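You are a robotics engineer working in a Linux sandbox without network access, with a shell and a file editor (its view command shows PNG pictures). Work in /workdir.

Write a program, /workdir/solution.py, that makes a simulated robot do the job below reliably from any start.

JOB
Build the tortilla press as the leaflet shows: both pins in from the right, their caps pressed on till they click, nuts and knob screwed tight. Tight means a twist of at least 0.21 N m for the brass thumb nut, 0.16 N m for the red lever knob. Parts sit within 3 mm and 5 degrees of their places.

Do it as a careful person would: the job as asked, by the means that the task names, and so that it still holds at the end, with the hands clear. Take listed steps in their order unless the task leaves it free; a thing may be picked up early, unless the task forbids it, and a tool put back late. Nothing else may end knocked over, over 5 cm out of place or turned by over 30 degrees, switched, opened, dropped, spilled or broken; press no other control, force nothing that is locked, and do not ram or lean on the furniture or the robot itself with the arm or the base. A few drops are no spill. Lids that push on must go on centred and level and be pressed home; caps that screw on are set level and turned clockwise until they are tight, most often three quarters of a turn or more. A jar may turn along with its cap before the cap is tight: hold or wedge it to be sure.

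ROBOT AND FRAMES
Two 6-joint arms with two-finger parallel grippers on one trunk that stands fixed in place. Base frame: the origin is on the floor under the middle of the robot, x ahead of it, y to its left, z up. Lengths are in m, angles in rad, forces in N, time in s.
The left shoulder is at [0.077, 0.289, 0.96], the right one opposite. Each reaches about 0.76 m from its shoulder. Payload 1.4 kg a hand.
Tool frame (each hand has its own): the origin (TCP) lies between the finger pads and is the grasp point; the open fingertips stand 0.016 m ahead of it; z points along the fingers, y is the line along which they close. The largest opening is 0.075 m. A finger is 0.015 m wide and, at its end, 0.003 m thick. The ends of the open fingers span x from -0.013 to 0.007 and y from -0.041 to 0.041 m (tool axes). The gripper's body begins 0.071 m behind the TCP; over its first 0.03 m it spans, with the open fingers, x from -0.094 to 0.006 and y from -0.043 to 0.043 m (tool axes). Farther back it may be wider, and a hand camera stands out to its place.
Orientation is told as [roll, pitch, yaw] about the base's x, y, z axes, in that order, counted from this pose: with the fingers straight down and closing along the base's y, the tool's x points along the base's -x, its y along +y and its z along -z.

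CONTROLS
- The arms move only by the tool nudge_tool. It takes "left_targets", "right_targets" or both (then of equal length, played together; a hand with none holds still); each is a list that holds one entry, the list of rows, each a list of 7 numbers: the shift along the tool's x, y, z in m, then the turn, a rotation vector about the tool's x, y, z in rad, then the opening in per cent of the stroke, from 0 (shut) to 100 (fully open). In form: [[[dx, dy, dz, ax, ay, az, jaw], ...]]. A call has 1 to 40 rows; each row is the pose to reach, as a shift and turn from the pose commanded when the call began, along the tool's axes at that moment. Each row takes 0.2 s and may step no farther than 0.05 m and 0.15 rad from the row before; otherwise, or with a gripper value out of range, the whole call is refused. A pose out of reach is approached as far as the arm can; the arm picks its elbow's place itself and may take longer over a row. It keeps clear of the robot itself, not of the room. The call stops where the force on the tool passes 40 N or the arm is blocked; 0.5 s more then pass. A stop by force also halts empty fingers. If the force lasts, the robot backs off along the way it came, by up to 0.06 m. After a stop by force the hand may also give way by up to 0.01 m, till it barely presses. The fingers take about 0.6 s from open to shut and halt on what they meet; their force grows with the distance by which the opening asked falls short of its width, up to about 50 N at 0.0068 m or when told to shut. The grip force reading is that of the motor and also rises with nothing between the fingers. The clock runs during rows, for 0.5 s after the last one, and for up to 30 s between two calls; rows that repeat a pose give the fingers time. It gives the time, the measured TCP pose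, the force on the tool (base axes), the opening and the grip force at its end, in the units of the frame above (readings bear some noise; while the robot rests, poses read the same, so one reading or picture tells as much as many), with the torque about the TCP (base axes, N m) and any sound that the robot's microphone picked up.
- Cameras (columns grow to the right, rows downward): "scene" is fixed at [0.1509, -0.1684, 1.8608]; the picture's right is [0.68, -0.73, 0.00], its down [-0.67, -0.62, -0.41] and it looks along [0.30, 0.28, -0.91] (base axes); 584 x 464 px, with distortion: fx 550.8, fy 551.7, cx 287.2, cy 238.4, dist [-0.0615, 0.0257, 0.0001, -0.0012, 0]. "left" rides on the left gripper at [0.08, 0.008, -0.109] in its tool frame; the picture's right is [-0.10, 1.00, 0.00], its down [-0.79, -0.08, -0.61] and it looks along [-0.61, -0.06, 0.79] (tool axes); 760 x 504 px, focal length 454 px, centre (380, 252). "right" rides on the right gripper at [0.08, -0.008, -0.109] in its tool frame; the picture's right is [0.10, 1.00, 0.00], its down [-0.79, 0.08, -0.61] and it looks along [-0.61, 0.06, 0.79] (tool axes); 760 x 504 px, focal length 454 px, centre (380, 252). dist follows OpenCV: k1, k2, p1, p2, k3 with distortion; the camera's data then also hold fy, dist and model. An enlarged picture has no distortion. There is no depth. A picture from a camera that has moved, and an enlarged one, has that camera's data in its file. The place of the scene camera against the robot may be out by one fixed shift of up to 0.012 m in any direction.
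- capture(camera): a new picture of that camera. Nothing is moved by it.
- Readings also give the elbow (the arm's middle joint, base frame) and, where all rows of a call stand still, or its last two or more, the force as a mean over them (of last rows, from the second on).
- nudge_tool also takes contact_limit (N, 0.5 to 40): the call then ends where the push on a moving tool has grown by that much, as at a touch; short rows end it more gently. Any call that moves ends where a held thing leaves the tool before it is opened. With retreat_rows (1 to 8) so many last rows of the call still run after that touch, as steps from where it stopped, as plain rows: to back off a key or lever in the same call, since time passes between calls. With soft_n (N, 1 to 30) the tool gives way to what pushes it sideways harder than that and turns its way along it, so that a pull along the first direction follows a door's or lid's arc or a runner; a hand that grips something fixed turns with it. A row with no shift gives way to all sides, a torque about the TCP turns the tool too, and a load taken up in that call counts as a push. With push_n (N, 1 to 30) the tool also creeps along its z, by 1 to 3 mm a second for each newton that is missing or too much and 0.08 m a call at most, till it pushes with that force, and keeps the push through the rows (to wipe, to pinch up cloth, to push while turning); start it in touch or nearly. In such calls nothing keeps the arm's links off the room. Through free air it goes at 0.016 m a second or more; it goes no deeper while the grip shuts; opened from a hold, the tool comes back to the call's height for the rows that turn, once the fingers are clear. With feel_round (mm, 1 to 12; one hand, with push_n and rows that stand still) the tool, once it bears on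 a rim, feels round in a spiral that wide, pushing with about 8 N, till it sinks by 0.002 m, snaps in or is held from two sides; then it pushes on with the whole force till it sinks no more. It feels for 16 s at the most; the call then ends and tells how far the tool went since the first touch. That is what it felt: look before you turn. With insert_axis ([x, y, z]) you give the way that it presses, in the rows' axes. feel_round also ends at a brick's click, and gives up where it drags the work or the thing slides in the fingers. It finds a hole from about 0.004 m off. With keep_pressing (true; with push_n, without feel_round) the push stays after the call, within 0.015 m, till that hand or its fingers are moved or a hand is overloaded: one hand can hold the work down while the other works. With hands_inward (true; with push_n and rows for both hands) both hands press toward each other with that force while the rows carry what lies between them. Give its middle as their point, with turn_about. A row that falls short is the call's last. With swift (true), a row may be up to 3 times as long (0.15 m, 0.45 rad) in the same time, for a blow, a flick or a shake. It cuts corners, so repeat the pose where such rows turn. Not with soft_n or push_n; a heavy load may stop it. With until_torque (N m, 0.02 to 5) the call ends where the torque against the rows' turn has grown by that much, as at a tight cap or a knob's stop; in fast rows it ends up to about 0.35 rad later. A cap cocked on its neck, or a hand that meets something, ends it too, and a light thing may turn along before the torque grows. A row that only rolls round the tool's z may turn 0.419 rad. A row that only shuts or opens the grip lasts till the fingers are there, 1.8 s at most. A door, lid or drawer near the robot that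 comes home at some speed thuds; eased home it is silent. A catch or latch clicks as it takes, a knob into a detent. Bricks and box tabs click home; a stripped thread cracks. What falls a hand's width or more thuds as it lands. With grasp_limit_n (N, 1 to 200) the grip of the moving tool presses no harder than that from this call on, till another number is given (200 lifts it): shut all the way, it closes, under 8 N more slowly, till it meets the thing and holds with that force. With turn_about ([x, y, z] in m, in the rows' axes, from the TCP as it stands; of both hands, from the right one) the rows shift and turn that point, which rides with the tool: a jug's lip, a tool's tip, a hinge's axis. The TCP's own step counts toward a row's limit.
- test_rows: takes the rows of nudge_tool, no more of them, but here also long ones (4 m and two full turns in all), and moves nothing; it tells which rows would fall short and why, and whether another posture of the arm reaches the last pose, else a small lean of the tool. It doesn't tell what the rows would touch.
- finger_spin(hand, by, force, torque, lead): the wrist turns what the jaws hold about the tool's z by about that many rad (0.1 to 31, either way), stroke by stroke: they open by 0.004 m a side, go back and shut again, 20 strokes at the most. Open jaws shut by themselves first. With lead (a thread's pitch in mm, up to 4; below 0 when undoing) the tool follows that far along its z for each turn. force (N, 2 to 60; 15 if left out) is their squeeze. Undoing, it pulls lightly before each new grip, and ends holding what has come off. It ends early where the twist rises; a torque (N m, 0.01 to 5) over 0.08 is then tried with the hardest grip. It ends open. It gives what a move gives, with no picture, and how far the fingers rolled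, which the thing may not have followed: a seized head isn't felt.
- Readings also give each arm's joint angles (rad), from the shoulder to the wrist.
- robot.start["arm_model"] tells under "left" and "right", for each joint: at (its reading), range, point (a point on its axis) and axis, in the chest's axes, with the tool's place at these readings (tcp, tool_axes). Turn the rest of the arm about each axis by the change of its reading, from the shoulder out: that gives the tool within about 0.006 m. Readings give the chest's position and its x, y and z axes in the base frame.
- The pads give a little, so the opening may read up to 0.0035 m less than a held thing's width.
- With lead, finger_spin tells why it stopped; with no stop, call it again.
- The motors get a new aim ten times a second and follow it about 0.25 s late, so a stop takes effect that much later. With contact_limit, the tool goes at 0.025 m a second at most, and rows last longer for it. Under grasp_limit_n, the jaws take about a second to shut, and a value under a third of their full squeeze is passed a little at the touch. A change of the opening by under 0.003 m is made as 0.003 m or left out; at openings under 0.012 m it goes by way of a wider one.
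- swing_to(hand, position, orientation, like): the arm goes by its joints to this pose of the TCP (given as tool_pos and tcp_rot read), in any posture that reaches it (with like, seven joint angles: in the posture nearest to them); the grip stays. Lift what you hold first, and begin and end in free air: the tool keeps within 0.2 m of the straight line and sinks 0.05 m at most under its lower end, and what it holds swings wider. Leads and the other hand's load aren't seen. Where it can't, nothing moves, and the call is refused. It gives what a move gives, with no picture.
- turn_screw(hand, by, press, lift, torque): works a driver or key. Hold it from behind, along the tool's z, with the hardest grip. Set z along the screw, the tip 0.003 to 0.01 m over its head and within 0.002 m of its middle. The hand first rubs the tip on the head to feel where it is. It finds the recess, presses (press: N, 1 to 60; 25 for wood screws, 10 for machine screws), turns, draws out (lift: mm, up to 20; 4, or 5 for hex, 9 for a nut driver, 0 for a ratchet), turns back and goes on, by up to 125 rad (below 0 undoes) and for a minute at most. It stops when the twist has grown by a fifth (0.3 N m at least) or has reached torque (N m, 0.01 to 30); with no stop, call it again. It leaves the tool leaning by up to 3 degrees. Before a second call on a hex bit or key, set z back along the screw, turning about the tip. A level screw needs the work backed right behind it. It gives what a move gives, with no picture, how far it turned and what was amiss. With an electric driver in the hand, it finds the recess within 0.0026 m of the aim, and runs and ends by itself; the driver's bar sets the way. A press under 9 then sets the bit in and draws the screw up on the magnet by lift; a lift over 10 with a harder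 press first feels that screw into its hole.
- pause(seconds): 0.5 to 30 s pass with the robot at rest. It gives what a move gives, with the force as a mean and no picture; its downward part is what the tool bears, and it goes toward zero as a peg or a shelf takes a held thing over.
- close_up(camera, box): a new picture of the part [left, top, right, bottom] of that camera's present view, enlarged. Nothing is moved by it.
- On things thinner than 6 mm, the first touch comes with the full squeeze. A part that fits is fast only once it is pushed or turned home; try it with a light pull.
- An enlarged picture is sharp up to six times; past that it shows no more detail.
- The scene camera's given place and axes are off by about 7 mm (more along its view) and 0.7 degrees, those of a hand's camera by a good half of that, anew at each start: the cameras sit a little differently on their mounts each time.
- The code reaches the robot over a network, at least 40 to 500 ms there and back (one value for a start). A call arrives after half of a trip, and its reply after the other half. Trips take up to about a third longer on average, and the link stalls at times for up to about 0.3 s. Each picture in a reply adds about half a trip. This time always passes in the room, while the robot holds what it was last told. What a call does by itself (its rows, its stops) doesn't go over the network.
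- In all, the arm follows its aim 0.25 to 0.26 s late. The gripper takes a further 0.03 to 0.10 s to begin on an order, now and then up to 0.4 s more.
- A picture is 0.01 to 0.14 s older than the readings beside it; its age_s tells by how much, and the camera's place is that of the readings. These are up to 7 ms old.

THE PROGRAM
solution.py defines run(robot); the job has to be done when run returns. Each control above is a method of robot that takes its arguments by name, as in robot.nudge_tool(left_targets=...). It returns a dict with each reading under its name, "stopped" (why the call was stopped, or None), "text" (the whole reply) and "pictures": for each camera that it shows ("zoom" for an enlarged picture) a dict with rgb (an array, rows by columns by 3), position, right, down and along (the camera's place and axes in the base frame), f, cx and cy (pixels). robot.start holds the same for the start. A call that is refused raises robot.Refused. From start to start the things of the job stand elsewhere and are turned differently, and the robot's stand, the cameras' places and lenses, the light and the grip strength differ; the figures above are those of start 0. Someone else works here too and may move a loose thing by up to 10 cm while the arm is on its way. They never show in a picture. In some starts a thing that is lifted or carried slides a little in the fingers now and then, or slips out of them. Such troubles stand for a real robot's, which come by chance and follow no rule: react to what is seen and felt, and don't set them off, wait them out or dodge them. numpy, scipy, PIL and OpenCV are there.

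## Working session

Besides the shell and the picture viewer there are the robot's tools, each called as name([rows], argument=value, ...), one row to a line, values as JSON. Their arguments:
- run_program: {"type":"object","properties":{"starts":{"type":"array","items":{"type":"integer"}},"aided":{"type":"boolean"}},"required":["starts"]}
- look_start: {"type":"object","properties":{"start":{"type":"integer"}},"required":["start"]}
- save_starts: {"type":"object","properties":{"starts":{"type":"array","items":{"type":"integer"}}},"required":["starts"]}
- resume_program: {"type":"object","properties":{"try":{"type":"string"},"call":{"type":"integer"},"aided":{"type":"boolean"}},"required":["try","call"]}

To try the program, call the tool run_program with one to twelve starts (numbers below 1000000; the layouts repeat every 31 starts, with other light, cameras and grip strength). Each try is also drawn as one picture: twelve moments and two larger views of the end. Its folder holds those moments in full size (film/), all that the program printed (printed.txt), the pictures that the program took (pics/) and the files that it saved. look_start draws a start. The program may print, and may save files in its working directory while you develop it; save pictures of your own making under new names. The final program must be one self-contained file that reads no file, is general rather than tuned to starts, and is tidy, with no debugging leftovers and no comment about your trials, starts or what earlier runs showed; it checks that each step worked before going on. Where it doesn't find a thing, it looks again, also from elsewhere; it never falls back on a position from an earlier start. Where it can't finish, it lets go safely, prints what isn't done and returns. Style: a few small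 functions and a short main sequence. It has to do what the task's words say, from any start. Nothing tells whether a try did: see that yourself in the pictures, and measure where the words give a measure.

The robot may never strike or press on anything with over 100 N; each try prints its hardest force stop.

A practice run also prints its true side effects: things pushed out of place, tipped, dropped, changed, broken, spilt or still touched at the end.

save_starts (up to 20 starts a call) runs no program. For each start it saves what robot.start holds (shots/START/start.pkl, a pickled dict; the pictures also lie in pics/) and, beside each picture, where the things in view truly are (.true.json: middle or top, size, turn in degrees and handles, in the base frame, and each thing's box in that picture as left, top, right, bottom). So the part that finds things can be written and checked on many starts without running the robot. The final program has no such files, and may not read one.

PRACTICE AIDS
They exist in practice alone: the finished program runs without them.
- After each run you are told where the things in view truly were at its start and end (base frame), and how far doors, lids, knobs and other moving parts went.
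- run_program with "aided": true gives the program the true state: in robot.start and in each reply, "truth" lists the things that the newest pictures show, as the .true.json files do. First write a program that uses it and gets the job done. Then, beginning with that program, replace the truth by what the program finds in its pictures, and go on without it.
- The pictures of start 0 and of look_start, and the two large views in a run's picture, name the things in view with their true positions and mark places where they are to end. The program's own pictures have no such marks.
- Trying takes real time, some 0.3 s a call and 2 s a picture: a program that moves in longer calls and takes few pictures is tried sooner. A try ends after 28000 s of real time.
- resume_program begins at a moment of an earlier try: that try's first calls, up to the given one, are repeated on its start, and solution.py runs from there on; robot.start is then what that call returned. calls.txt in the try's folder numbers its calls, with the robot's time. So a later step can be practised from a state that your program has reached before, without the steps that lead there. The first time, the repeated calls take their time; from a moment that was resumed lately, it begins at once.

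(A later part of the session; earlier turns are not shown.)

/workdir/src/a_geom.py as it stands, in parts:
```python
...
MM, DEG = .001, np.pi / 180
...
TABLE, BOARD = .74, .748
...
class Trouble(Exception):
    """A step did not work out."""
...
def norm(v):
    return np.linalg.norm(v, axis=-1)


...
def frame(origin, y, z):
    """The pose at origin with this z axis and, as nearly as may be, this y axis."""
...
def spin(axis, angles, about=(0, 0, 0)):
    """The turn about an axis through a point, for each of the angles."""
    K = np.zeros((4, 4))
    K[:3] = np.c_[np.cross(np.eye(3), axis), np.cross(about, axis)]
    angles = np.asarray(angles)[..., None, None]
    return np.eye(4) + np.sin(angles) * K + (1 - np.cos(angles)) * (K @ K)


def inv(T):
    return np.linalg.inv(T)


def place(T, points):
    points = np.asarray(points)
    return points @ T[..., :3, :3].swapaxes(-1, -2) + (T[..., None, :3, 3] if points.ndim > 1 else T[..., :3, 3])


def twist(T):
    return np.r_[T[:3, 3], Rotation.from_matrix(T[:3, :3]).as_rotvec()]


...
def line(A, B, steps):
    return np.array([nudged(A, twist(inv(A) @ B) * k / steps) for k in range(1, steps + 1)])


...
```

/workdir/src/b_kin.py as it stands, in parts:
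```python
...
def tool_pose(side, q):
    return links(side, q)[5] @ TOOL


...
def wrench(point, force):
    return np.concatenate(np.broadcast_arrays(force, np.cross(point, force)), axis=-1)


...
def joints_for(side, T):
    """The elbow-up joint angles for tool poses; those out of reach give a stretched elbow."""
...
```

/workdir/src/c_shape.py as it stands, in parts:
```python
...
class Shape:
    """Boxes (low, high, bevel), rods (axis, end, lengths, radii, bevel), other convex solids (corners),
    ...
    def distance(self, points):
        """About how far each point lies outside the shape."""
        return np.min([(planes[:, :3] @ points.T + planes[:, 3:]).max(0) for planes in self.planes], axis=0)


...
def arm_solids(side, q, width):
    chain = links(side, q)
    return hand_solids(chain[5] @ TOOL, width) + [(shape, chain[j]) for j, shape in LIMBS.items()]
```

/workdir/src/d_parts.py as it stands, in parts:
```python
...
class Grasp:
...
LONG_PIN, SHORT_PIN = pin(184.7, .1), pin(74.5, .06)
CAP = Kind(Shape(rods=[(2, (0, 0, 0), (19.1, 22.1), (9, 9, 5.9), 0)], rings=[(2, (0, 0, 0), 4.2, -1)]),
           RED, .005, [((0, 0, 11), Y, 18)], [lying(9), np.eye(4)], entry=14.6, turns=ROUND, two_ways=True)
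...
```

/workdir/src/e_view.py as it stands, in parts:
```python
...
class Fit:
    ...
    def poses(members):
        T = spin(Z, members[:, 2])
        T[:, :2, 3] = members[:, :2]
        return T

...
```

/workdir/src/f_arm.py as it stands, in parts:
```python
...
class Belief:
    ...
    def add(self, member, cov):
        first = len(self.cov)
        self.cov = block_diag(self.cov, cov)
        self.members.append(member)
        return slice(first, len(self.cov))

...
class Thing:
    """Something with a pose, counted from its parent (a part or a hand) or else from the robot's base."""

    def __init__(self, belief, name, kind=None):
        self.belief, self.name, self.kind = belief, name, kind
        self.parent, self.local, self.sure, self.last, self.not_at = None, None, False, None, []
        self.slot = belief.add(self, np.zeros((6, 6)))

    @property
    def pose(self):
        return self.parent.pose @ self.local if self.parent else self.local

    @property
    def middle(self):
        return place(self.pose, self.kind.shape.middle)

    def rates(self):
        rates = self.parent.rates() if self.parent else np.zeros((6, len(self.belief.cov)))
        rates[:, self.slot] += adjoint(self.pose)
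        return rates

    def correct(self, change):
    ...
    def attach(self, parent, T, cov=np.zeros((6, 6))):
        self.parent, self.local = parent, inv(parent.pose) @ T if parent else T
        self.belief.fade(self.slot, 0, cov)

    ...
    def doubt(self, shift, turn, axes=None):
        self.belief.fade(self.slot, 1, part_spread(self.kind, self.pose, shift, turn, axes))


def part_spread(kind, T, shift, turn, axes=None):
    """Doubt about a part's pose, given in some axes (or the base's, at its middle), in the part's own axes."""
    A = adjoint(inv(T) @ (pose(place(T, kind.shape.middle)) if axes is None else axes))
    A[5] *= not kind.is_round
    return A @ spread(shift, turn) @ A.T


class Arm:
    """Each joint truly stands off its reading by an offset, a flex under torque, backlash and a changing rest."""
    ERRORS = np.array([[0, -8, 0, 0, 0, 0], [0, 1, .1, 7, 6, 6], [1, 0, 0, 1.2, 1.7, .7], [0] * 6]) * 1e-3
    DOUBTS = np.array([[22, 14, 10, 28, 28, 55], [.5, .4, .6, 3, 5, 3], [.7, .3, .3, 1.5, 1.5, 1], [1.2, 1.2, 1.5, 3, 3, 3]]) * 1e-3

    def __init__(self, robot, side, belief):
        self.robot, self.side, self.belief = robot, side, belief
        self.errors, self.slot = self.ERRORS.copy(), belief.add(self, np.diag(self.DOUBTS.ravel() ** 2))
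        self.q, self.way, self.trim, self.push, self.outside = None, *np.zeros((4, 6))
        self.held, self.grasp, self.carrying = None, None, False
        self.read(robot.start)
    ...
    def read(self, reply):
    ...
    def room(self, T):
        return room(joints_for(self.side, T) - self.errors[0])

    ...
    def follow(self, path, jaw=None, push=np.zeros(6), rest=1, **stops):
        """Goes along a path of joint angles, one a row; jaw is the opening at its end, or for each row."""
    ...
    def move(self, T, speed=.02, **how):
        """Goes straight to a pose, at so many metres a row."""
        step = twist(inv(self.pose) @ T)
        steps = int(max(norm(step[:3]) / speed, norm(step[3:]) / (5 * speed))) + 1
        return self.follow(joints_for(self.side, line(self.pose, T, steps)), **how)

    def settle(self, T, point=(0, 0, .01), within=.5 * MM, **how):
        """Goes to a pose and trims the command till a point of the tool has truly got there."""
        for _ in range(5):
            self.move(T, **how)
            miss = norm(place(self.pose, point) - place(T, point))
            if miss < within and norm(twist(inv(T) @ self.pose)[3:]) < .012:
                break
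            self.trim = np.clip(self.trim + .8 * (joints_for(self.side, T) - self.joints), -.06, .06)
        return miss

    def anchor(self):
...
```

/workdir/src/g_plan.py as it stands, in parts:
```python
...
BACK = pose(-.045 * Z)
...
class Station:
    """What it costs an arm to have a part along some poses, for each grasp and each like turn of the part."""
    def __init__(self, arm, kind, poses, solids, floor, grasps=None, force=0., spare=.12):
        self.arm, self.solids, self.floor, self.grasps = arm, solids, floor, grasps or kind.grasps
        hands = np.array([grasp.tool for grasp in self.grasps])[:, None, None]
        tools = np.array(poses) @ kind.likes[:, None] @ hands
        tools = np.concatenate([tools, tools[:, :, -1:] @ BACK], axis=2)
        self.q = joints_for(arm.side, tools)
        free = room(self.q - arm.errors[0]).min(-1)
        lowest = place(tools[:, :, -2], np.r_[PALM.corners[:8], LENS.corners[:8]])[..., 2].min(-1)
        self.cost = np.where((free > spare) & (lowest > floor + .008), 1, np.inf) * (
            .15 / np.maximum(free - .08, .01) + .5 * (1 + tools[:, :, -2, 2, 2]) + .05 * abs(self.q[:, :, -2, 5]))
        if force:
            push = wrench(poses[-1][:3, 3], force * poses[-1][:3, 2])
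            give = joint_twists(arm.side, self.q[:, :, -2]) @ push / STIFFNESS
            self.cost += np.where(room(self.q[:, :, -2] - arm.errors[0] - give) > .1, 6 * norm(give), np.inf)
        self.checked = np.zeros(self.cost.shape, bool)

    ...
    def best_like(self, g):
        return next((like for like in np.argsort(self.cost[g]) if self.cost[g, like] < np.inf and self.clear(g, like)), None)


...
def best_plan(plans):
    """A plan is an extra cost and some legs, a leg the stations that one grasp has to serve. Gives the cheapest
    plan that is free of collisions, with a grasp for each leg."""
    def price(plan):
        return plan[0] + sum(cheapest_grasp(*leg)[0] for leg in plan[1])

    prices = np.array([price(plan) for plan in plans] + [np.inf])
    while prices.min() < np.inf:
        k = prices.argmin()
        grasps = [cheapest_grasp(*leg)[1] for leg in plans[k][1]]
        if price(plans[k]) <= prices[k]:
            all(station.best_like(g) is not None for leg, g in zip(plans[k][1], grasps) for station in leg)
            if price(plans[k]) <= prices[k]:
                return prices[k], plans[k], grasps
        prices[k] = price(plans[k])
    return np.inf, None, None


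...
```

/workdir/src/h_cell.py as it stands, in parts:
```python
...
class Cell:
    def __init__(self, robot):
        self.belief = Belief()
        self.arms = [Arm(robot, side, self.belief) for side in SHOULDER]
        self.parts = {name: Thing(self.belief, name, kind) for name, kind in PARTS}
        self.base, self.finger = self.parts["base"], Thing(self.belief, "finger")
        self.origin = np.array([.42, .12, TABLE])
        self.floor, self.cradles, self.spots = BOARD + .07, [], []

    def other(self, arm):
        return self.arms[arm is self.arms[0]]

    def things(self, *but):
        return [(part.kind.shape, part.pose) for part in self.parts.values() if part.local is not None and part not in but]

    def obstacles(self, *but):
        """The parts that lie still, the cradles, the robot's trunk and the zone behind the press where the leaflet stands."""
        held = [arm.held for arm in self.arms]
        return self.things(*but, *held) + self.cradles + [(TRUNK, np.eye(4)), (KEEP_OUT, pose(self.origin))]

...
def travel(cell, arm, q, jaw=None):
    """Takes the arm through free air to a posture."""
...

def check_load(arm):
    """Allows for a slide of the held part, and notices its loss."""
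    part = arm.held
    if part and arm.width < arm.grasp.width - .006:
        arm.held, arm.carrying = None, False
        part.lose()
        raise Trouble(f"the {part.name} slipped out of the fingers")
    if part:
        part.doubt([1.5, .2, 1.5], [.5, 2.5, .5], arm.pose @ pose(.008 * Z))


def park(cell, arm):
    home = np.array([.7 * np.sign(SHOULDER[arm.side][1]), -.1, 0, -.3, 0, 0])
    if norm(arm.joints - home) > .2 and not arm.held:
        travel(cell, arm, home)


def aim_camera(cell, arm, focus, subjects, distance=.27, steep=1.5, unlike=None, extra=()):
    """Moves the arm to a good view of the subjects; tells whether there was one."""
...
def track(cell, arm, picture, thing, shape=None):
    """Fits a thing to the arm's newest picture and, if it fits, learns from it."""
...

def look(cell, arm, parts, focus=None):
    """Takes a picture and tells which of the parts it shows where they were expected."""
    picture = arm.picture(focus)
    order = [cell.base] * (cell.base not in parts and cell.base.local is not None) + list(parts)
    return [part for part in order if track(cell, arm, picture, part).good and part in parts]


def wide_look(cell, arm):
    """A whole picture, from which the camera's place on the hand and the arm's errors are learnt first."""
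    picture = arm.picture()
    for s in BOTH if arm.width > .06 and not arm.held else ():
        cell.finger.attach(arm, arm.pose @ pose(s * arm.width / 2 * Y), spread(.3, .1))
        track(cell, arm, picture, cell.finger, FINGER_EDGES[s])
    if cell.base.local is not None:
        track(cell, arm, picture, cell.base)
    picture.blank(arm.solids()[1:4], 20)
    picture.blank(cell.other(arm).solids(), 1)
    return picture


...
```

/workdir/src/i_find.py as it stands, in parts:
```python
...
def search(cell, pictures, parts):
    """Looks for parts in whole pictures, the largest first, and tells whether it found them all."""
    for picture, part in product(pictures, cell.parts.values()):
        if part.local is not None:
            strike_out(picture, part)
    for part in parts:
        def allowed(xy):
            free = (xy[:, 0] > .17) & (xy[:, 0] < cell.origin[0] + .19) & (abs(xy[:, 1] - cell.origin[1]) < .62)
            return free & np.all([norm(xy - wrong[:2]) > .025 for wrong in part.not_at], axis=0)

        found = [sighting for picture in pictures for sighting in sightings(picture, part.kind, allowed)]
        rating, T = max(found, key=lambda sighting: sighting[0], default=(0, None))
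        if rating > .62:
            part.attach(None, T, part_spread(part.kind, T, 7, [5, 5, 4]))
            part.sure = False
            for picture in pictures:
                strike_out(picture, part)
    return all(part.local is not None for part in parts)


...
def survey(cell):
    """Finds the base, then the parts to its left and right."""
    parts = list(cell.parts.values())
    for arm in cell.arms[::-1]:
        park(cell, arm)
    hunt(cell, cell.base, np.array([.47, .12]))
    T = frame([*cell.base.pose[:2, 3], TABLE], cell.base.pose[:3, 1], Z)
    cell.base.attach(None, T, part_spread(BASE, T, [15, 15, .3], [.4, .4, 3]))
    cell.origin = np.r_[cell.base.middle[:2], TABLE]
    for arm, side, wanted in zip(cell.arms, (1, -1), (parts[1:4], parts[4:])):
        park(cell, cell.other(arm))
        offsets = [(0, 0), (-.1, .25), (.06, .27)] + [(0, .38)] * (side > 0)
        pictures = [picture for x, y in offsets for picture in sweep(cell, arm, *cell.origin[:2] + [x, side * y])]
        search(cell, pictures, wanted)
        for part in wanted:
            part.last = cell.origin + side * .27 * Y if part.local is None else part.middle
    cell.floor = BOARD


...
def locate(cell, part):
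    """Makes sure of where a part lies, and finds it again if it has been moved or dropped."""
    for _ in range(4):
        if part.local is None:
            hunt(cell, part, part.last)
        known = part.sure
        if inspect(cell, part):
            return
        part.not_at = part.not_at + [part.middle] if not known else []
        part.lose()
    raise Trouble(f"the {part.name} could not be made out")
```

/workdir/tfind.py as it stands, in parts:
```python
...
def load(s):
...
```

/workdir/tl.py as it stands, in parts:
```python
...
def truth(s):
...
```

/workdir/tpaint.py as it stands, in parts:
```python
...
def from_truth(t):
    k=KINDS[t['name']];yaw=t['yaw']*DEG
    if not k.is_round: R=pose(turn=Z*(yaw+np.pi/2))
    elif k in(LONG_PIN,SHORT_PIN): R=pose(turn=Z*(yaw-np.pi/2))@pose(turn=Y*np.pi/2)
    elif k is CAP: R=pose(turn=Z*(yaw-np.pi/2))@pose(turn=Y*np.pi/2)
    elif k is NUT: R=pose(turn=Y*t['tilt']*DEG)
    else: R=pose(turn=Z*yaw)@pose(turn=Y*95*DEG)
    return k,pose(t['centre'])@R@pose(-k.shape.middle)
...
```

```bash
cd /workdir && python - <<'E'
s=open('src/f_arm.py').read()
s=s.replace('''    @property
    def middle(self):''','''    @property
    def known(self):
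        return self.local is not None and (not self.parent or self.parent.known)

    @property
    def middle(self):''')
s=s.replace('''    ERRORS = np.array(''','''    known = True
    ERRORS = np.array(''')
s=s.replace('''    def settle(self, T, point=(0, 0, .01), within=.5 * MM, **how):
        """Goes to a pose and trims the command till a point of the tool has truly got there."""
        for _ in range(5):
            self.move(T, **how)
            miss = norm(place(self.pose, point) - place(T, point))
            if miss < within and norm(twist(inv(T) @ self.pose)[3:]) < .012:
                break
            self.trim = np.clip(self.trim + .8 * (joints_for(self.side, T) - self.joints), -.06, .06)
        return miss
''','''    def miss(self, T, point=(0, 0, .01)):
        """How far a point of the tool is from where it is in a pose, with a share for the turn."""
        return norm(place(self.pose, point) - place(T, point)) + .03 * norm(twist(inv(T) @ self.pose)[3:])

    def settle(self, T, within, point=(0, 0, .01)):
        """Goes to a pose in free air and trims the command till a point of the tool has truly got there."""
        for k in range(5):
            if k:
                self.trim = np.clip(self.trim + .8 * (joints_for(self.side, T) - self.joints), -.06, .06)
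            if not self.move(T) or self.miss(T, point) < within:
                break

    def grip(self, jaw, force=200):
        self.follow([self.joints], jaw, self.push, rest=3, grasp_limit_n=force)
''')
open('src/f_arm.py','w').write(s)
s=open('src/h_cell.py').read()
s=s.replace("if part.local is not None and part not in but","if part.known and part not in but")
s=s.replace("    if cell.base.local is not None:\n","    if cell.base.known:\n")
s=s.replace('''    order = [cell.base] * (cell.base not in parts and cell.base.local is not None) + list(parts)
    return [part for part in order if track(cell, arm, picture, part).good and part in parts]
''','''    order = cell.built + [part for part in parts if part not in cell.built]
    return [part for part in order if track(cell, arm, picture, part).good]
''')
s=s.replace('''def look(cell, arm, parts, focus=None):
    """Takes a picture and tells which of the parts it shows where they were expected."""''','''def look(cell, arm, *parts, focus=None):
    """Takes a picture and tells which parts of the press, and of those given, it shows as expected."""''')
s=s.replace("self.floor, self.cradles, self.spots = BOARD + .07, [], []","self.floor, self.cradles, self.spots, self.built = BOARD + .07, [], [], [self.base]")
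open('src/h_cell.py','w').write(s)
s=open('src/i_find.py').read()
s=s.replace("        if part.local is not None:\n            strike","        if part.known:\n            strike")
s=s.replace("all(part.local is not None for part in parts)","all(part.known for part in parts)")
s=s.replace("cell.origin + side * .27 * Y if part.local is None else part.middle","cell.origin + side * .27 * Y")
s=s.replace("        if part.local is None:\n            hunt","        if not part.known:\n            hunt")
open('src/i_find.py','w').write(s)
s=open('src/g_plan.py').read()
s=s.replace("self.arm, self.solids, self.floor, self.grasps = arm, solids, floor, grasps or kind.grasps","self.arm, self.poses, self.solids, self.floor, self.grasps = arm, poses, solids, floor, grasps or kind.grasps")
open('src/g_plan.py','w').write(s)
E
cat > src/j_hand.py <<'E'

# ---------------------------------------------------------------- picking up and putting down

def underside(kind, T):
    return place(T, kind.shape.corners)[:, 2].min()


def table_station(cell, arm, part, T, grasps=None):
    """The station for picking a part up from a pose, or putting it down there."""
    return Station(arm, part.kind, [pose(.03 * Z) @ T, T], cell.obstacles(part), underside(part.kind, T) + .0025, grasps)


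def resting_places(cell, part):
    """Free poses in which the part can be put down for a while, each with an extra cost."""
    kind, plate = part.kind, cell.parts["plate"]
    top, height = (plate, .022) if plate in cell.built else (cell.base, .0303)
    points = [place(top.pose, [x, y, height]) for x, y in product((-.04, .005, .045), (-.052, .052))] if kind.is_round else []
    for point, rest in product(points + cell.spots + part.own_spot, kind.rests):
        upright = abs(rest[2, 2]) > .9
        rest = pose(point - place(rest, kind.centre) * [1, 1, 0]) @ rest
        for k in range(1 if upright and kind.is_round else 12):
            T = spin(Z, k * np.pi / 6, point) @ spin(Z, np.arctan2(*top.pose[1::-1, 0]), point) @ rest
            cloud = place(pose(.006 * Z) @ T, kind.shape.skin)
            if all(shape.distance(place(inv(P), cloud)).min() > .004 for shape, P in cell.obstacles(part)):
                yield 0 if upright else 2, T


def plan_fetch(cell, part, goals):
    """The first leg of the cheapest way to bring a part to one of the goals: two stations and a grasp."""
    starts = [table_station(cell, arm, part, part.pose) for arm in cell.arms]
    plans = [(0, [[start, goal]]) for start in starts for goal in goals if start.arm is goal.arm]
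    if best_plan(plans)[0] > 7:
        for cost, T in resting_places(cell, part):
            rests = {arm: table_station(cell, arm, part, T) for arm in cell.arms}
            plans += [(cost + 1, [[start, rests[start.arm]], [rests[goal.arm], goal]]) for start in starts for goal in goals]
    _, plan, grasps = best_plan(plans)
    if plan is None:
        raise Trouble(f"no grasp brings the {part.name} to its place")
    return *plan[1][0], grasps[0]


def take_hold(cell, part, station, g, force=200):
    """Closes the fingers on a part, steering by the hand's camera."""
    arm, grasp, like = station.arm, station.grasps[g], station.best_like(g)
    hold = part.kind.likes[like] @ grasp.tool
    travel(cell, arm, station.q[g, like, -1], grasp.opening)
    for back in (.018, 0):
        if part not in look(cell, arm, part):
            part.doubt(4, 4)
            if part not in look(cell, arm, part):
                raise Trouble(f"the {part.name} is not where it was")
        if back:
            arm.settle(part.pose @ hold @ pose(-back * Z), 1.2 * MM)
    arm.move(part.pose @ hold, .008)
    if arm.miss(part.pose @ hold) > .005:
        raise Trouble(f"the fingers met something on their way round the {part.name}")
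    off = twist(inv(arm.pose) @ part.pose @ hold) * [1, 0, 1, 0, 1, 0]
    arm.grip(0, force)
    arm.grasp = Grasp(hold @ inv(pose(off[:3], off[3:])), grasp.width, 0)
    if abs(arm.width - grasp.width + .001) > .0045:
        raise Trouble(f"the fingers missed the {part.name}")


def pick_up(cell, part, station, g):
    arm, kind = station.arm, part.kind
    park(cell, cell.other(arm))
    take_hold(cell, part, station, g)
    if kind in (LONG_PIN, SHORT_PIN, CAP) and not part.own_spot:
        cell.cradles.append((CRADLES[kind], part.pose))
    else:
        part.own_spot = [np.r_[place(part.pose, kind.centre)[:2], underside(kind, part.pose)]]
    part.attach(arm, arm.pose @ inv(arm.grasp.tool))
    part.doubt([1, .3, 1], [1, 2, 1], arm.pose @ pose(.008 * Z))
    arm.held, arm.carrying = part, True
    arm.move(pose(.035 * Z) @ arm.pose, .01)
    check_load(arm)


def see_load(cell, arm):
    """Looks at how the held part sits in the fingers."""
    for _ in range(3):
        seen = look(cell, arm, arm.held)
        if arm.held in seen:
            return seen
        check_load(arm)
        arm.held.doubt([3, .3, 3], [1, 6, 1], arm.pose @ pose(.008 * Z))
    raise Trouble(f"the {arm.held.name} does not show in the fingers")


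def carry(cell, arm, station):
    """Takes the held part to the first pose of a station, and gives the like turn of the part that suits it."""
    part = arm.held
    see_load(cell, arm)
    station = Station(arm, part.kind, station.poses, station.solids, station.floor - .003,
                      [Grasp(inv(part.local), arm.grasp.width - .006, 0)], station.force, .09)
    like = station.best_like(0)
    if like is None:
        raise Trouble(f"the {part.name} sits badly in the fingers")
    travel(cell, arm, station.q[0, like, 0])
    return part.kind.likes[like]


def let_go(cell, arm, mate=None):
    """Takes all load off the fingers, opens them and draws back."""
    part, arm.carrying = arm.held, False
    arm.follow([arm.joints])
    if part:
        part.attach(mate, part.pose, part_spread(part.kind, part.pose, 1, 1.5))
    arm.held = None
    arm.grip(arm.grasp.opening)
    arm.move(arm.pose @ BACK, .012)


def put_down(cell, arm, station):
    part = arm.held
    T = station.poses[-1] @ carry(cell, arm, station)
    see_load(cell, arm)
    arm.settle(pose(.008 * Z) @ T @ inv(part.local), 1.5 * MM)
    for depth in (0, .003, .006, .009, .012):
        arm.move(pose(-depth * Z) @ T @ inv(part.local), .004)
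        if underside(part.kind, part.pose) - underside(part.kind, T) + depth > .0018:
            break
    part.own_spot = [np.r_[place(T, part.kind.centre)[:2], underside(part.kind, T)]]
    let_go(cell, arm)
    part.doubt(2, 3)


def fetch(cell, part, goals):
    """Brings a part to the first pose of one of the goal stations, by way of other places if need be."""
    for _ in range(4):
        locate(cell, part)
        start, end, g = plan_fetch(cell, part, goals)
        pick_up(cell, part, start, g)
        if end in goals:
            return end.arm, carry(cell, end.arm, end)
        put_down(cell, end.arm, end)
    raise Trouble(f"the {part.name} could not be brought to its place")
E
cat > src/k_join.py <<'E'

# ---------------------------------------------------------------- joining the parts

class Seat:
    """The place of a part on its mate, with the most force that it may take to get it there."""

    def __init__(self, part, mate, local, force):
        self.part, self.mate, self.local, self.force = part, mate, local, force

    def pose(self, height=0.):
        return self.mate.pose @ self.local @ pose(height * Z)

    def tool(self, height, aside=(0, 0)):
        return self.pose(height) @ pose([*aside, 0]) @ inv(self.part.local)

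    def offset(self):
        """Where the part's leading point is, counted from where it belongs."""
        return place(inv(self.pose()) @ self.part.pose, self.part.kind.lead) - self.part.kind.lead

    def push(self, force):
        return wrench(place(self.part.pose, self.part.kind.centre), -force * self.pose()[:3, 2])

    def station(self, cell, arm):
        entry = self.part.kind.entry
        return Station(arm, self.part.kind, [self.pose(h) for h in (entry + .02, entry / 2, 0)],
                       cell.obstacles(self.part), BOARD + .003, force=self.force)


def post_watcher(cell, arm, seat):
    """Sets the free hand's camera to watch the held part meet its mate from another side."""
    watcher, part = cell.other(arm), seat.part
    focus = place(seat.pose(part.kind.entry), part.kind.lead)
    sweeps = [solid for h in (0, part.kind.entry / 2) for solid in arm_solids(arm.side, joints_for(arm.side, seat.tool(h)), .075)]
    subjects = [(part.kind.shape, seat.pose(part.kind.entry + .004)), (seat.mate.kind.shape, seat.mate.pose)]
    return watcher if aim_camera(cell, watcher, focus, subjects, .3, 0, arm.camera.pose[:3, 3], sweeps) else None


def align(cell, arm, seat, watcher, aside):
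    """Holds the part just short of its mate and corrects it till the cameras show it in line."""
    part, height = seat.part, seat.part.kind.entry + .004
    lead = place(part.local, part.kind.lead)
    for k, more in enumerate((.008, 0, 0, 0, 0)):
        if cell.base not in see_load(cell, arm) + (look(cell, watcher, part, focus=place(arm.pose, lead)) if watcher else []):
            raise Trouble("the press is not where it was")
        if k > 1 and arm.miss(seat.tool(height, aside), lead) < .8 * MM:
            return
        arm.settle(seat.tool(height + more, aside), .6 * MM, lead)


def drive(arm, seat, aside):
    """Pushes the held part home in short steps, wiggling it where it sticks; tells whether it got there."""
    force, most = 0, seat.force
    while (height := seat.offset()[2]) > .0008:
        step = min(height + .001, .005)
        around = [aside + .0015 * np.array([np.cos(a), np.sin(a)]) for a in np.arange(8) * np.pi / 4] if force else []
        path = [seat.tool(height - step / 2, aside)] + [seat.tool(height - step, at) for at in around + [aside]]
        arm.follow(joints_for(arm.side, np.array(path)), push=seat.push(force), rest=0)
        check_load(arm, .1)
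        if height - seat.offset()[2] > .3 * step:
            force = max(force - 2, 0)
        elif force >= (most if height < seat.part.kind.entry - .004 else 2):
            return height < .0025
        else:
            force += 2
    return True


def insert(cell, arm, seat, watcher):
    """Puts the held part into its seat, and tries a little to the side where it does not go in."""
    part = seat.part
    for aside in np.array([(0, 0), (0, 0), (0, 1), (0, -1), (1, 0), (-1, 0)]) * MM:
        align(cell, arm, seat, watcher, aside)
        drive(arm, seat, aside)
        cell.base.doubt([1, 1, 0], [0, 0, .4])
        check_load(arm)
        see_load(cell, arm)
        if seat.offset()[2] < .002 or seat.offset()[2] < part.kind.entry - .004 and drive(arm, seat, aside):
            return
        arm.move(seat.tool(part.kind.entry + .008), .008)
        check_load(arm)
    raise Trouble(f"the {part.name} does not go into its place")


def bring(cell, seat, arms):
    arm, like = fetch(cell, seat.part, [seat.station(cell, arm) for arm in arms])
    seat.local = seat.local @ like
    return arm


def place_part(cell, seat):
    arm = bring(cell, seat, cell.arms)
    insert(cell, arm, seat, post_watcher(cell, arm, seat))
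    let_go(cell, arm, seat.mate)
E
cat > src/l_main.py <<'E'

# ---------------------------------------------------------------- the job

def across(x, y, z):
    """The seat of a pin whose head is at this point on the right."""
    return frame(np.array([x, y, z]) * MM, X, -Y)


def cap_seat(pin):
    return pose((.0146 - pin.entry) * Z, np.pi * X)


STEPS = [("plate", "base", pose([0, 0, .0303]), 4, place_part),
         ("long pin", "base", across(95, -85, 42.1), 6, place_part),
         ("block", "plate", pose([.0261, 0, .0398]), 20, place_part),
         ("fork", "base", pose([-.11, 0, .0303]), 10, place_part),
         ("lever", "fork", pose([0, 0, .0742]), 4, place_part),
         ("short pin", "fork", across(0, -30, 75.5), 6, place_part)]


def run(robot):
    cell = Cell(robot)
    survey(cell)
    for name, mate, local, force, join in STEPS:
        seat = Seat(cell.parts[name], cell.parts[mate], local, force)
        join(cell, seat)
        cell.built.append(seat.part)
    for arm in cell.arms:
        park(cell, arm)
E
python - <<'E'
s=open('/workdir/src/h_cell.py').read()
s=s.replace("def check_load(arm):","def check_load(arm, share=1.):")
s=s.replace("part.doubt([1.5, .2, 1.5], [.5, 2.5, .5], arm.pose","part.doubt(share * np.array([1.5, .2, 1.5]), share * np.array([.5, 2.5, .5]), arm.pose")
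open('/workdir/src/h_cell.py','w').write(s)
s=open('/workdir/src/g_plan.py').read()
s=s.replace("        hands = np.array([grasp.tool","        self.force, hands = force, np.array([grasp.tool")
open('/workdir/src/g_plan.py','w').write(s)
s=open('/workdir/src/f_arm.py').read()
s=s.replace("        self.slot = belief.add(self, np.zeros((6, 6)))","        self.slot, self.own_spot = belief.add(self, np.zeros((6, 6))), []")
open('/workdir/src/f_arm.py','w').write(s)
s=open('/workdir/src/d_parts.py').read()
s+='''CRADLES = {kind: Shape(rods=[(2, (0, 0, low), high - low, 9, 0)])
           for kind, low, high in ((LONG_PIN, -170, 0), (SHORT_PIN, -65, 0), (CAP, 4, 16))}
'''
open('/workdir/src/d_parts.py','w').write(s)
E
cat > tplan.py <<'E'
from tpaint import *
import sys,time
NAMES={'press base':['base'],'pressing plate':['plate'],'pressure block':['block'],'lever fork':['fork'],'press lever':['lever'],'long pin':['long pin'],'short pin':['short pin'],'red pin cap':['first cap','second cap'],'brass thumb nut':['first nut','second nut'],'red lever knob':['knob']}
class Fake: pass
def make(s):
    r=Fake();r.start=pickle.load(open(f'shots/{s}/start.pkl','rb'));cell=Cell(r);left={k:list(v) for k,v in NAMES.items()}
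    for t in truth(s):
        if left.get(t['name']):
            k,P=from_truth(t)
            if not k.is_round and 0: pass
            cell.parts[left[t['name']].pop(0)].attach(None,P)
    cell.origin=np.r_[cell.base.middle[:2],TABLE];cell.floor=BOARD
    return cell
ALL=[("plate", "base", pose([0, 0, .0303]), 4),("long pin", "base", across(95, -85, 42.1), 6),("first cap","long pin",cap_seat(LONG_PIN),25),
 ("block", "plate", pose([.0261, 0, .0398]), 20),("fork", "base", pose([-.11, 0, .0303]), 10),("first nut","base",pose([-.11,.068,.0423]),3),("second nut","base",pose([-.11,-.068,.0423]),3),
 ("lever", "fork", pose([0, 0, .0742]), 4),("short pin", "fork", across(0, -30, 75.5), 6),("second cap","short pin",cap_seat(SHORT_PIN),25),("knob","lever",pose([.2287,0,.0121]),3)]
def desc(st,g):
    like=st.best_like(g);q=st.q[g,like,-2];T=tool_pose(st.arm.side,q)
    return f"{np.degrees(np.arccos(-T[2,2])):.0f}/{room(q):.2f}"
if __name__=='__main__':
  for s in map(int,sys.argv[1:]):
    cell=make(s);out=[];t0=time.time()
    for name,mate,local,force in ALL:
        part=cell.parts[name];seat=Seat(part,cell.parts[mate],local,force)
        if not part.known: out.append(name+' ?');continue
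        arms=cell.arms
        if part.kind is CAP: arms=[cell.arms[int(cell.base.pose[1,1]<0)]]
        txt=name[:1]+name[-3:]+':'
        try:
            for k in range(3):
                goals=[seat.station(cell,a) for a in arms]
                a,b,g=plan_fetch(cell,part,goals)
                txt+=f"{a.arm.side[0].upper()}{desc(a,g)}>{desc(b,g)} "
                if k==0 and part.kind in CRADLES: cell.cradles.append((CRADLES[part.kind],part.pose))
                if b in goals: break
                part.attach(None,b.poses[-1])
        except Trouble as e: txt+='FAIL'
        out.append(txt)
        if name=='plate': cell.spots.append(np.r_[part.middle[:2],BOARD])
        part.attach(seat.mate,seat.pose());cell.built.append(part)
        if part.kind is CAP:
            pin=seat.mate;st=Station(cell.other(arms[0]),pin.kind,[pin.pose],cell.obstacles(pin),BOARD+.003,force=25)
            p,_,g=best_plan([(0,[[st]])]);out[-1]+='brace '+(desc(st,g[0]) if g else 'FAIL')
    print(s,f'{time.time()-t0:.0f}s',' | '.join(out))
E
export OMP_NUM_THREADS=1; time (python tplan.py 0 1 2 3 6 7 > /tmp/o1 2>&1 & python tplan.py 8 9 10 11 14 15; wait; cat /tmp/o1)
```

```text
0 5s pate:FAIL | lpin:R30/0.51>52/0.72  | fcap:R45/0.66>45/0.56 L45/0.78>52/0.40 brace 52/0.72 | bock:L30/0.65>30/0.81  | fork:R60/0.98>60/0.68  | fnut:L30/1.26>30/0.92  | snut:R30/1.02>30/0.95  | lver:L30/1.10>30/0.87  | spin:R45/0.78>45/0.91  | scap:FAILbrace 76/0.51 | knob:R25/0.33>75/0.36 
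Traceback (most recent call last):
  File "/workdir/tplan.py", line 33, in <module>
    txt+=f"{a.arm.side[0].upper()}{desc(a,g)}>{desc(b,g)} "
                                   ~~~~^^^^^
  File "/workdir/tplan.py", line 19, in desc
    return f"{np.degrees(np.arccos(-T[2,2])):.0f}/{room(q):.2f}"
                                    ~^^^^^
IndexError: index 2 is out of bounds for axis 0 with size 1Traceback (most recent call last):
  File "/workdir/tplan.py", line 33, in <module>
    txt+=f"{a.arm.side[0].upper()}{desc(a,g)}>{desc(b,g)} "
                                   ~~~~^^^^^
  File "/workdir/tplan.py", line 19, in desc
    return f"{np.degrees(np.arccos(-T[2,2])):.0f}/{room(q):.2f}"
                                    ~^^^^^
IndexError: index 2 is out of bounds for axis 0 with size 1

real	0m8.193s
user	0m10.430s
sys	0m0.108s
```

```bash
cd /workdir && python - <<'E'
s=open('/workdir/src/g_plan.py').read()
s=s.replace('''        if price(plans[k]) <= prices[k]:
            all(station.best_like(g) is not None for leg, g in zip(plans[k][1], grasps) for station in leg)
            if price(plans[k]) <= prices[k]:
                return prices[k], plans[k], grasps
''','''        if (price(plans[k]) <= prices[k]
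                and all(station.best_like(g) is not None for leg, g in zip(plans[k][1], grasps) for station in leg)
                and price(plans[k]) <= prices[k]):
            return prices[k], plans[k], grasps
''')
open('/workdir/src/g_plan.py','w').write(s)
E
cat > tp.sh <<'E'
export OMP_NUM_THREADS=1; python tplan.py 0 1 2 3 4 5 6 7 > /tmp/o1 2>&1 & python tplan.py 8 9 10 11 12 13 14 15 > /tmp/o2 2>&1; wait; cat /tmp/o1 /tmp/o2
E
time bash tp.sh
```

```text
0 5s pate:FAIL | lpin:R30/0.51>52/0.72  | fcap:R45/0.66>45/0.56 L45/0.78>52/0.40 brace 52/0.72 | bock:L30/0.65>30/0.81  | fork:R60/0.98>60/0.68  | fnut:L30/1.26>30/0.92  | snut:R30/1.02>30/0.95  | lver:L30/1.10>30/0.87  | spin:R45/0.78>45/0.91  | scap:FAILbrace 76/0.51 | knob:R25/0.33>75/0.36 
1 6s pate:FAIL | lpin:R30/0.41>28/1.15 L28/0.42>30/0.46  | fcap:R0/0.86>0/0.35 R45/0.52>47/0.75 brace 45/0.59 | bock:L15/0.55>15/0.71  | fork:R60/0.49>60/0.20 L60/0.52>60/0.54  | fnut:R45/0.64>45/1.03  | snut:L30/1.26>30/0.61  | lver:FAIL | spin:L30/0.44>34/0.88 L4/0.77>60/0.28  | scap:R30/0.72>64/0.25 brace 61/0.44 | knob:R35/0.83>60/0.85 
2 5s pate:L45/1.17>45/0.86  | lpin:FAIL | fcap:R30/0.26>30/0.68 L45/0.92>52/0.55 brace 52/0.77 | bock:L45/0.46>45/0.73  | fork:R45/0.49>45/0.99  | fnut:L30/0.55>30/1.06  | snut:R30/1.04>30/1.17  | lver:L45/0.98>45/0.99  | spin:R30/0.58>33/1.11  | scap:FAILbrace 77/0.53 | knob:R25/0.95>75/0.67 
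3 10s pate:L15/1.12>15/0.77  | lpin:FAIL | fcap:R45/0.46>45/0.94 L30/0.48>41/0.58 brace 52/0.95 | bock:L15/0.50>15/0.62  | fork:R30/0.96>30/0.72  | fnut:L30/1.17>30/0.87  | snut:R30/0.71>30/1.14  | lver:L30/1.06>30/1.07  | spin:R45/0.67>47/0.84  | scap:R30/0.72>30/0.43 L0/0.36>0/0.19 brace 76/0.61 | knob:R25/0.65>25/0.82 R35/0.45>60/0.94 
4 4s pate:L15/0.99>15/0.87  | lpin:R30/0.56>33/0.70  | fcap:L30/0.44>33/0.50 brace 47/0.93 | bock:L15/0.55>15/0.76  | fork:R30/0.62>30/0.58  | fnut:L30/0.97>30/0.75  | snut:L15/0.85>15/1.01  | lver:L30/1.14>30/1.15  | spin:R45/0.79>45/1.07  | scap:R30/0.58>30/0.38 L0/0.52>0/0.26 brace 76/0.66 | knob:R25/0.63>75/1.00 
5 2s pate:L15/0.95>15/1.02  | lpin:R30/0.83>52/0.91  | fcap:L30/1.01>30/0.37 brace 52/0.91 | bock:L15/0.69>15/0.92  | fork:R60/0.58>60/1.00  | fnut:L15/0.99>15/0.60  | snut:L15/1.16>15/0.83  | lver:L30/1.25>30/0.95  | spin:R45/0.87>45/1.04  | scap:L30/0.75>30/0.53 brace 76/0.69 | knob:L16/1.05>16/0.85 L35/0.55>60/0.90 
6 4s pate:L30/0.86>30/1.07  | lpin:R45/0.47>69/0.78  | fcap:R45/0.77>45/0.78 L0/0.43>30/0.53 brace 69/0.78 | bock:L30/0.44>30/0.93  | fork:R60/0.82>60/0.53  | fnut:L15/1.00>15/0.61  | snut:R30/1.26>30/0.76  | lver:L30/0.79>30/0.99  | spin:R45/0.80>47/1.04  | scap:FAILbrace 76/0.58 | knob:L25/0.30>75/0.89 
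7 6s pate:L30/0.45>30/0.79  | lpin:FAIL | fcap:R45/0.62>45/0.29 L45/0.76>52/0.43 brace FAIL | bock:L30/0.67>30/0.61  | fork:R60/0.89>60/0.72  | fnut:L30/0.67>30/0.95  | snut:R30/1.02>30/0.83  | lver:L30/1.18>30/0.93  | spin:R45/0.77>47/1.08  | scap:FAILbrace 75/0.55 | knob:R38/0.69>38/0.30 L25/0.47>75/0.89 
8 2s pate:FAIL | lpin:R45/0.58>43/0.89 L28/0.18>33/0.74  | fcap:L30/0.42>30/0.95 R45/0.93>45/0.90 brace 45/0.79 | bock:L15/0.70>15/0.82  | fork:FAIL | fnut:L45/0.74>45/0.72  | snut:L45/1.01>45/1.11  | lver:L30/1.02>30/0.80 L15/0.14>15/0.61  | spin:L15/0.23>33/0.25  | scap:R15/0.54>61/0.19 brace 64/0.44 | knob:L38/0.96>60/0.49 
9 5s pate:L30/1.23>30/1.16  | lpin:FAIL | fcap:R45/0.64>45/0.96 L0/0.50>15/0.49 brace FAIL | bock:L15/0.84>15/0.53  | fork:L60/0.53>60/0.80 L30/0.82>30/0.85  | fnut:L15/1.10>15/0.54  | snut:L15/0.60>15/0.92  | lver:L30/1.15>30/1.08  | spin:R45/0.78>45/0.94  | scap:FAILbrace 76/0.56 | knob:L25/0.32>75/0.84 
10 3s pate:L15/1.10>15/1.01  | lpin:FAIL | fcap:L30/1.02>30/0.42 brace FAIL | bock:L15/0.55>15/0.91  | fork:L30/0.70>30/0.56  | fnut:L15/0.95>15/0.52  | snut:L15/1.04>15/0.87  | lver:FAIL | spin:R45/0.82>45/1.07  | scap:L30/0.72>30/0.62 brace 76/0.68 | knob:R25/0.66>75/0.79 
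11 5s pate:L30/1.16>30/1.24  | lpin:FAIL | fcap:L30/0.42>33/0.42 brace FAIL | bock:L15/0.78>15/0.72  | fork:R60/1.15>60/0.62  | fnut:L15/1.06>0/0.43 L30/0.66>60/0.53  | snut:L15/0.83>15/0.98  | lver:L30/0.84>30/1.14  | spin:R45/0.81>45/0.91  | scap:FAILbrace 76/0.61 | knob:R25/0.31>75/0.38 
12 8s pate:L15/1.10>15/0.84  | lpin:FAIL | fcap:R0/0.77>0/0.54 L45/0.91>45/0.69 brace 61/0.25 | bock:L15/0.43>15/0.65  | fork:R15/0.81>15/0.69  | fnut:R15/0.92>15/0.80  | snut:L15/0.54>15/0.99  | lver:L15/0.99>15/0.71  | spin:R30/0.64>33/0.83  | scap:R30/0.34>30/1.18 L45/0.75>47/0.73 brace 76/0.46 | knob:R25/0.48>75/0.85 
13 7s pate:L30/1.24>30/1.17  | lpin:FAIL | fcap:R45/0.54>45/1.06 L0/0.50>15/0.51 brace 61/0.17 | bock:L15/0.80>15/0.54  | fork:R60/1.14>60/0.61  | fnut:L30/1.27>30/0.84  | snut:L15/0.63>15/0.92  | lver:L30/1.12>30/1.08  | spin:R45/0.71>45/1.02  | scap:R30/0.19>30/0.60 L30/0.51>33/0.63 brace 76/0.61 | knob:R20/0.72>75/0.59 
14 5s pate:L15/1.11>15/0.94  | lpin:FAIL | fcap:L30/0.74>30/0.59 brace FAIL | bock:L15/0.40>15/0.69  | fork:R30/1.11>30/0.72  | fnut:L30/0.76>30/0.64  | snut:L15/1.04>15/1.05  | lver:L30/0.92>30/1.11  | spin:R45/0.79>45/1.02  | scap:L30/0.28>30/0.77 brace 76/0.58 | knob:L18/0.47>18/1.02 L35/0.43>60/1.05 
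15 8s pate:L30/1.20>30/0.84  | lpin:R15/0.55>61/0.34  | fcap:R0/0.70>0/0.43 L30/0.98>33/0.76 brace 52/0.75 | bock:L30/0.61>30/0.70  | fork:R30/0.65>30/0.93  | fnut:L30/1.13>30/0.98  | snut:R30/0.85>30/1.10  | lver:L0/0.62>0/0.44 L30/0.53>30/0.75  | spin:R30/0.60>33/1.06  | scap:R30/0.38>30/1.01 L45/0.30>45/0.85 brace 77/0.50 | knob:R25/0.86>25/0.50 R25/0.67>75/0.85 
real	0m44.826s
user	1m26.370s
sys	0m0.188s
```

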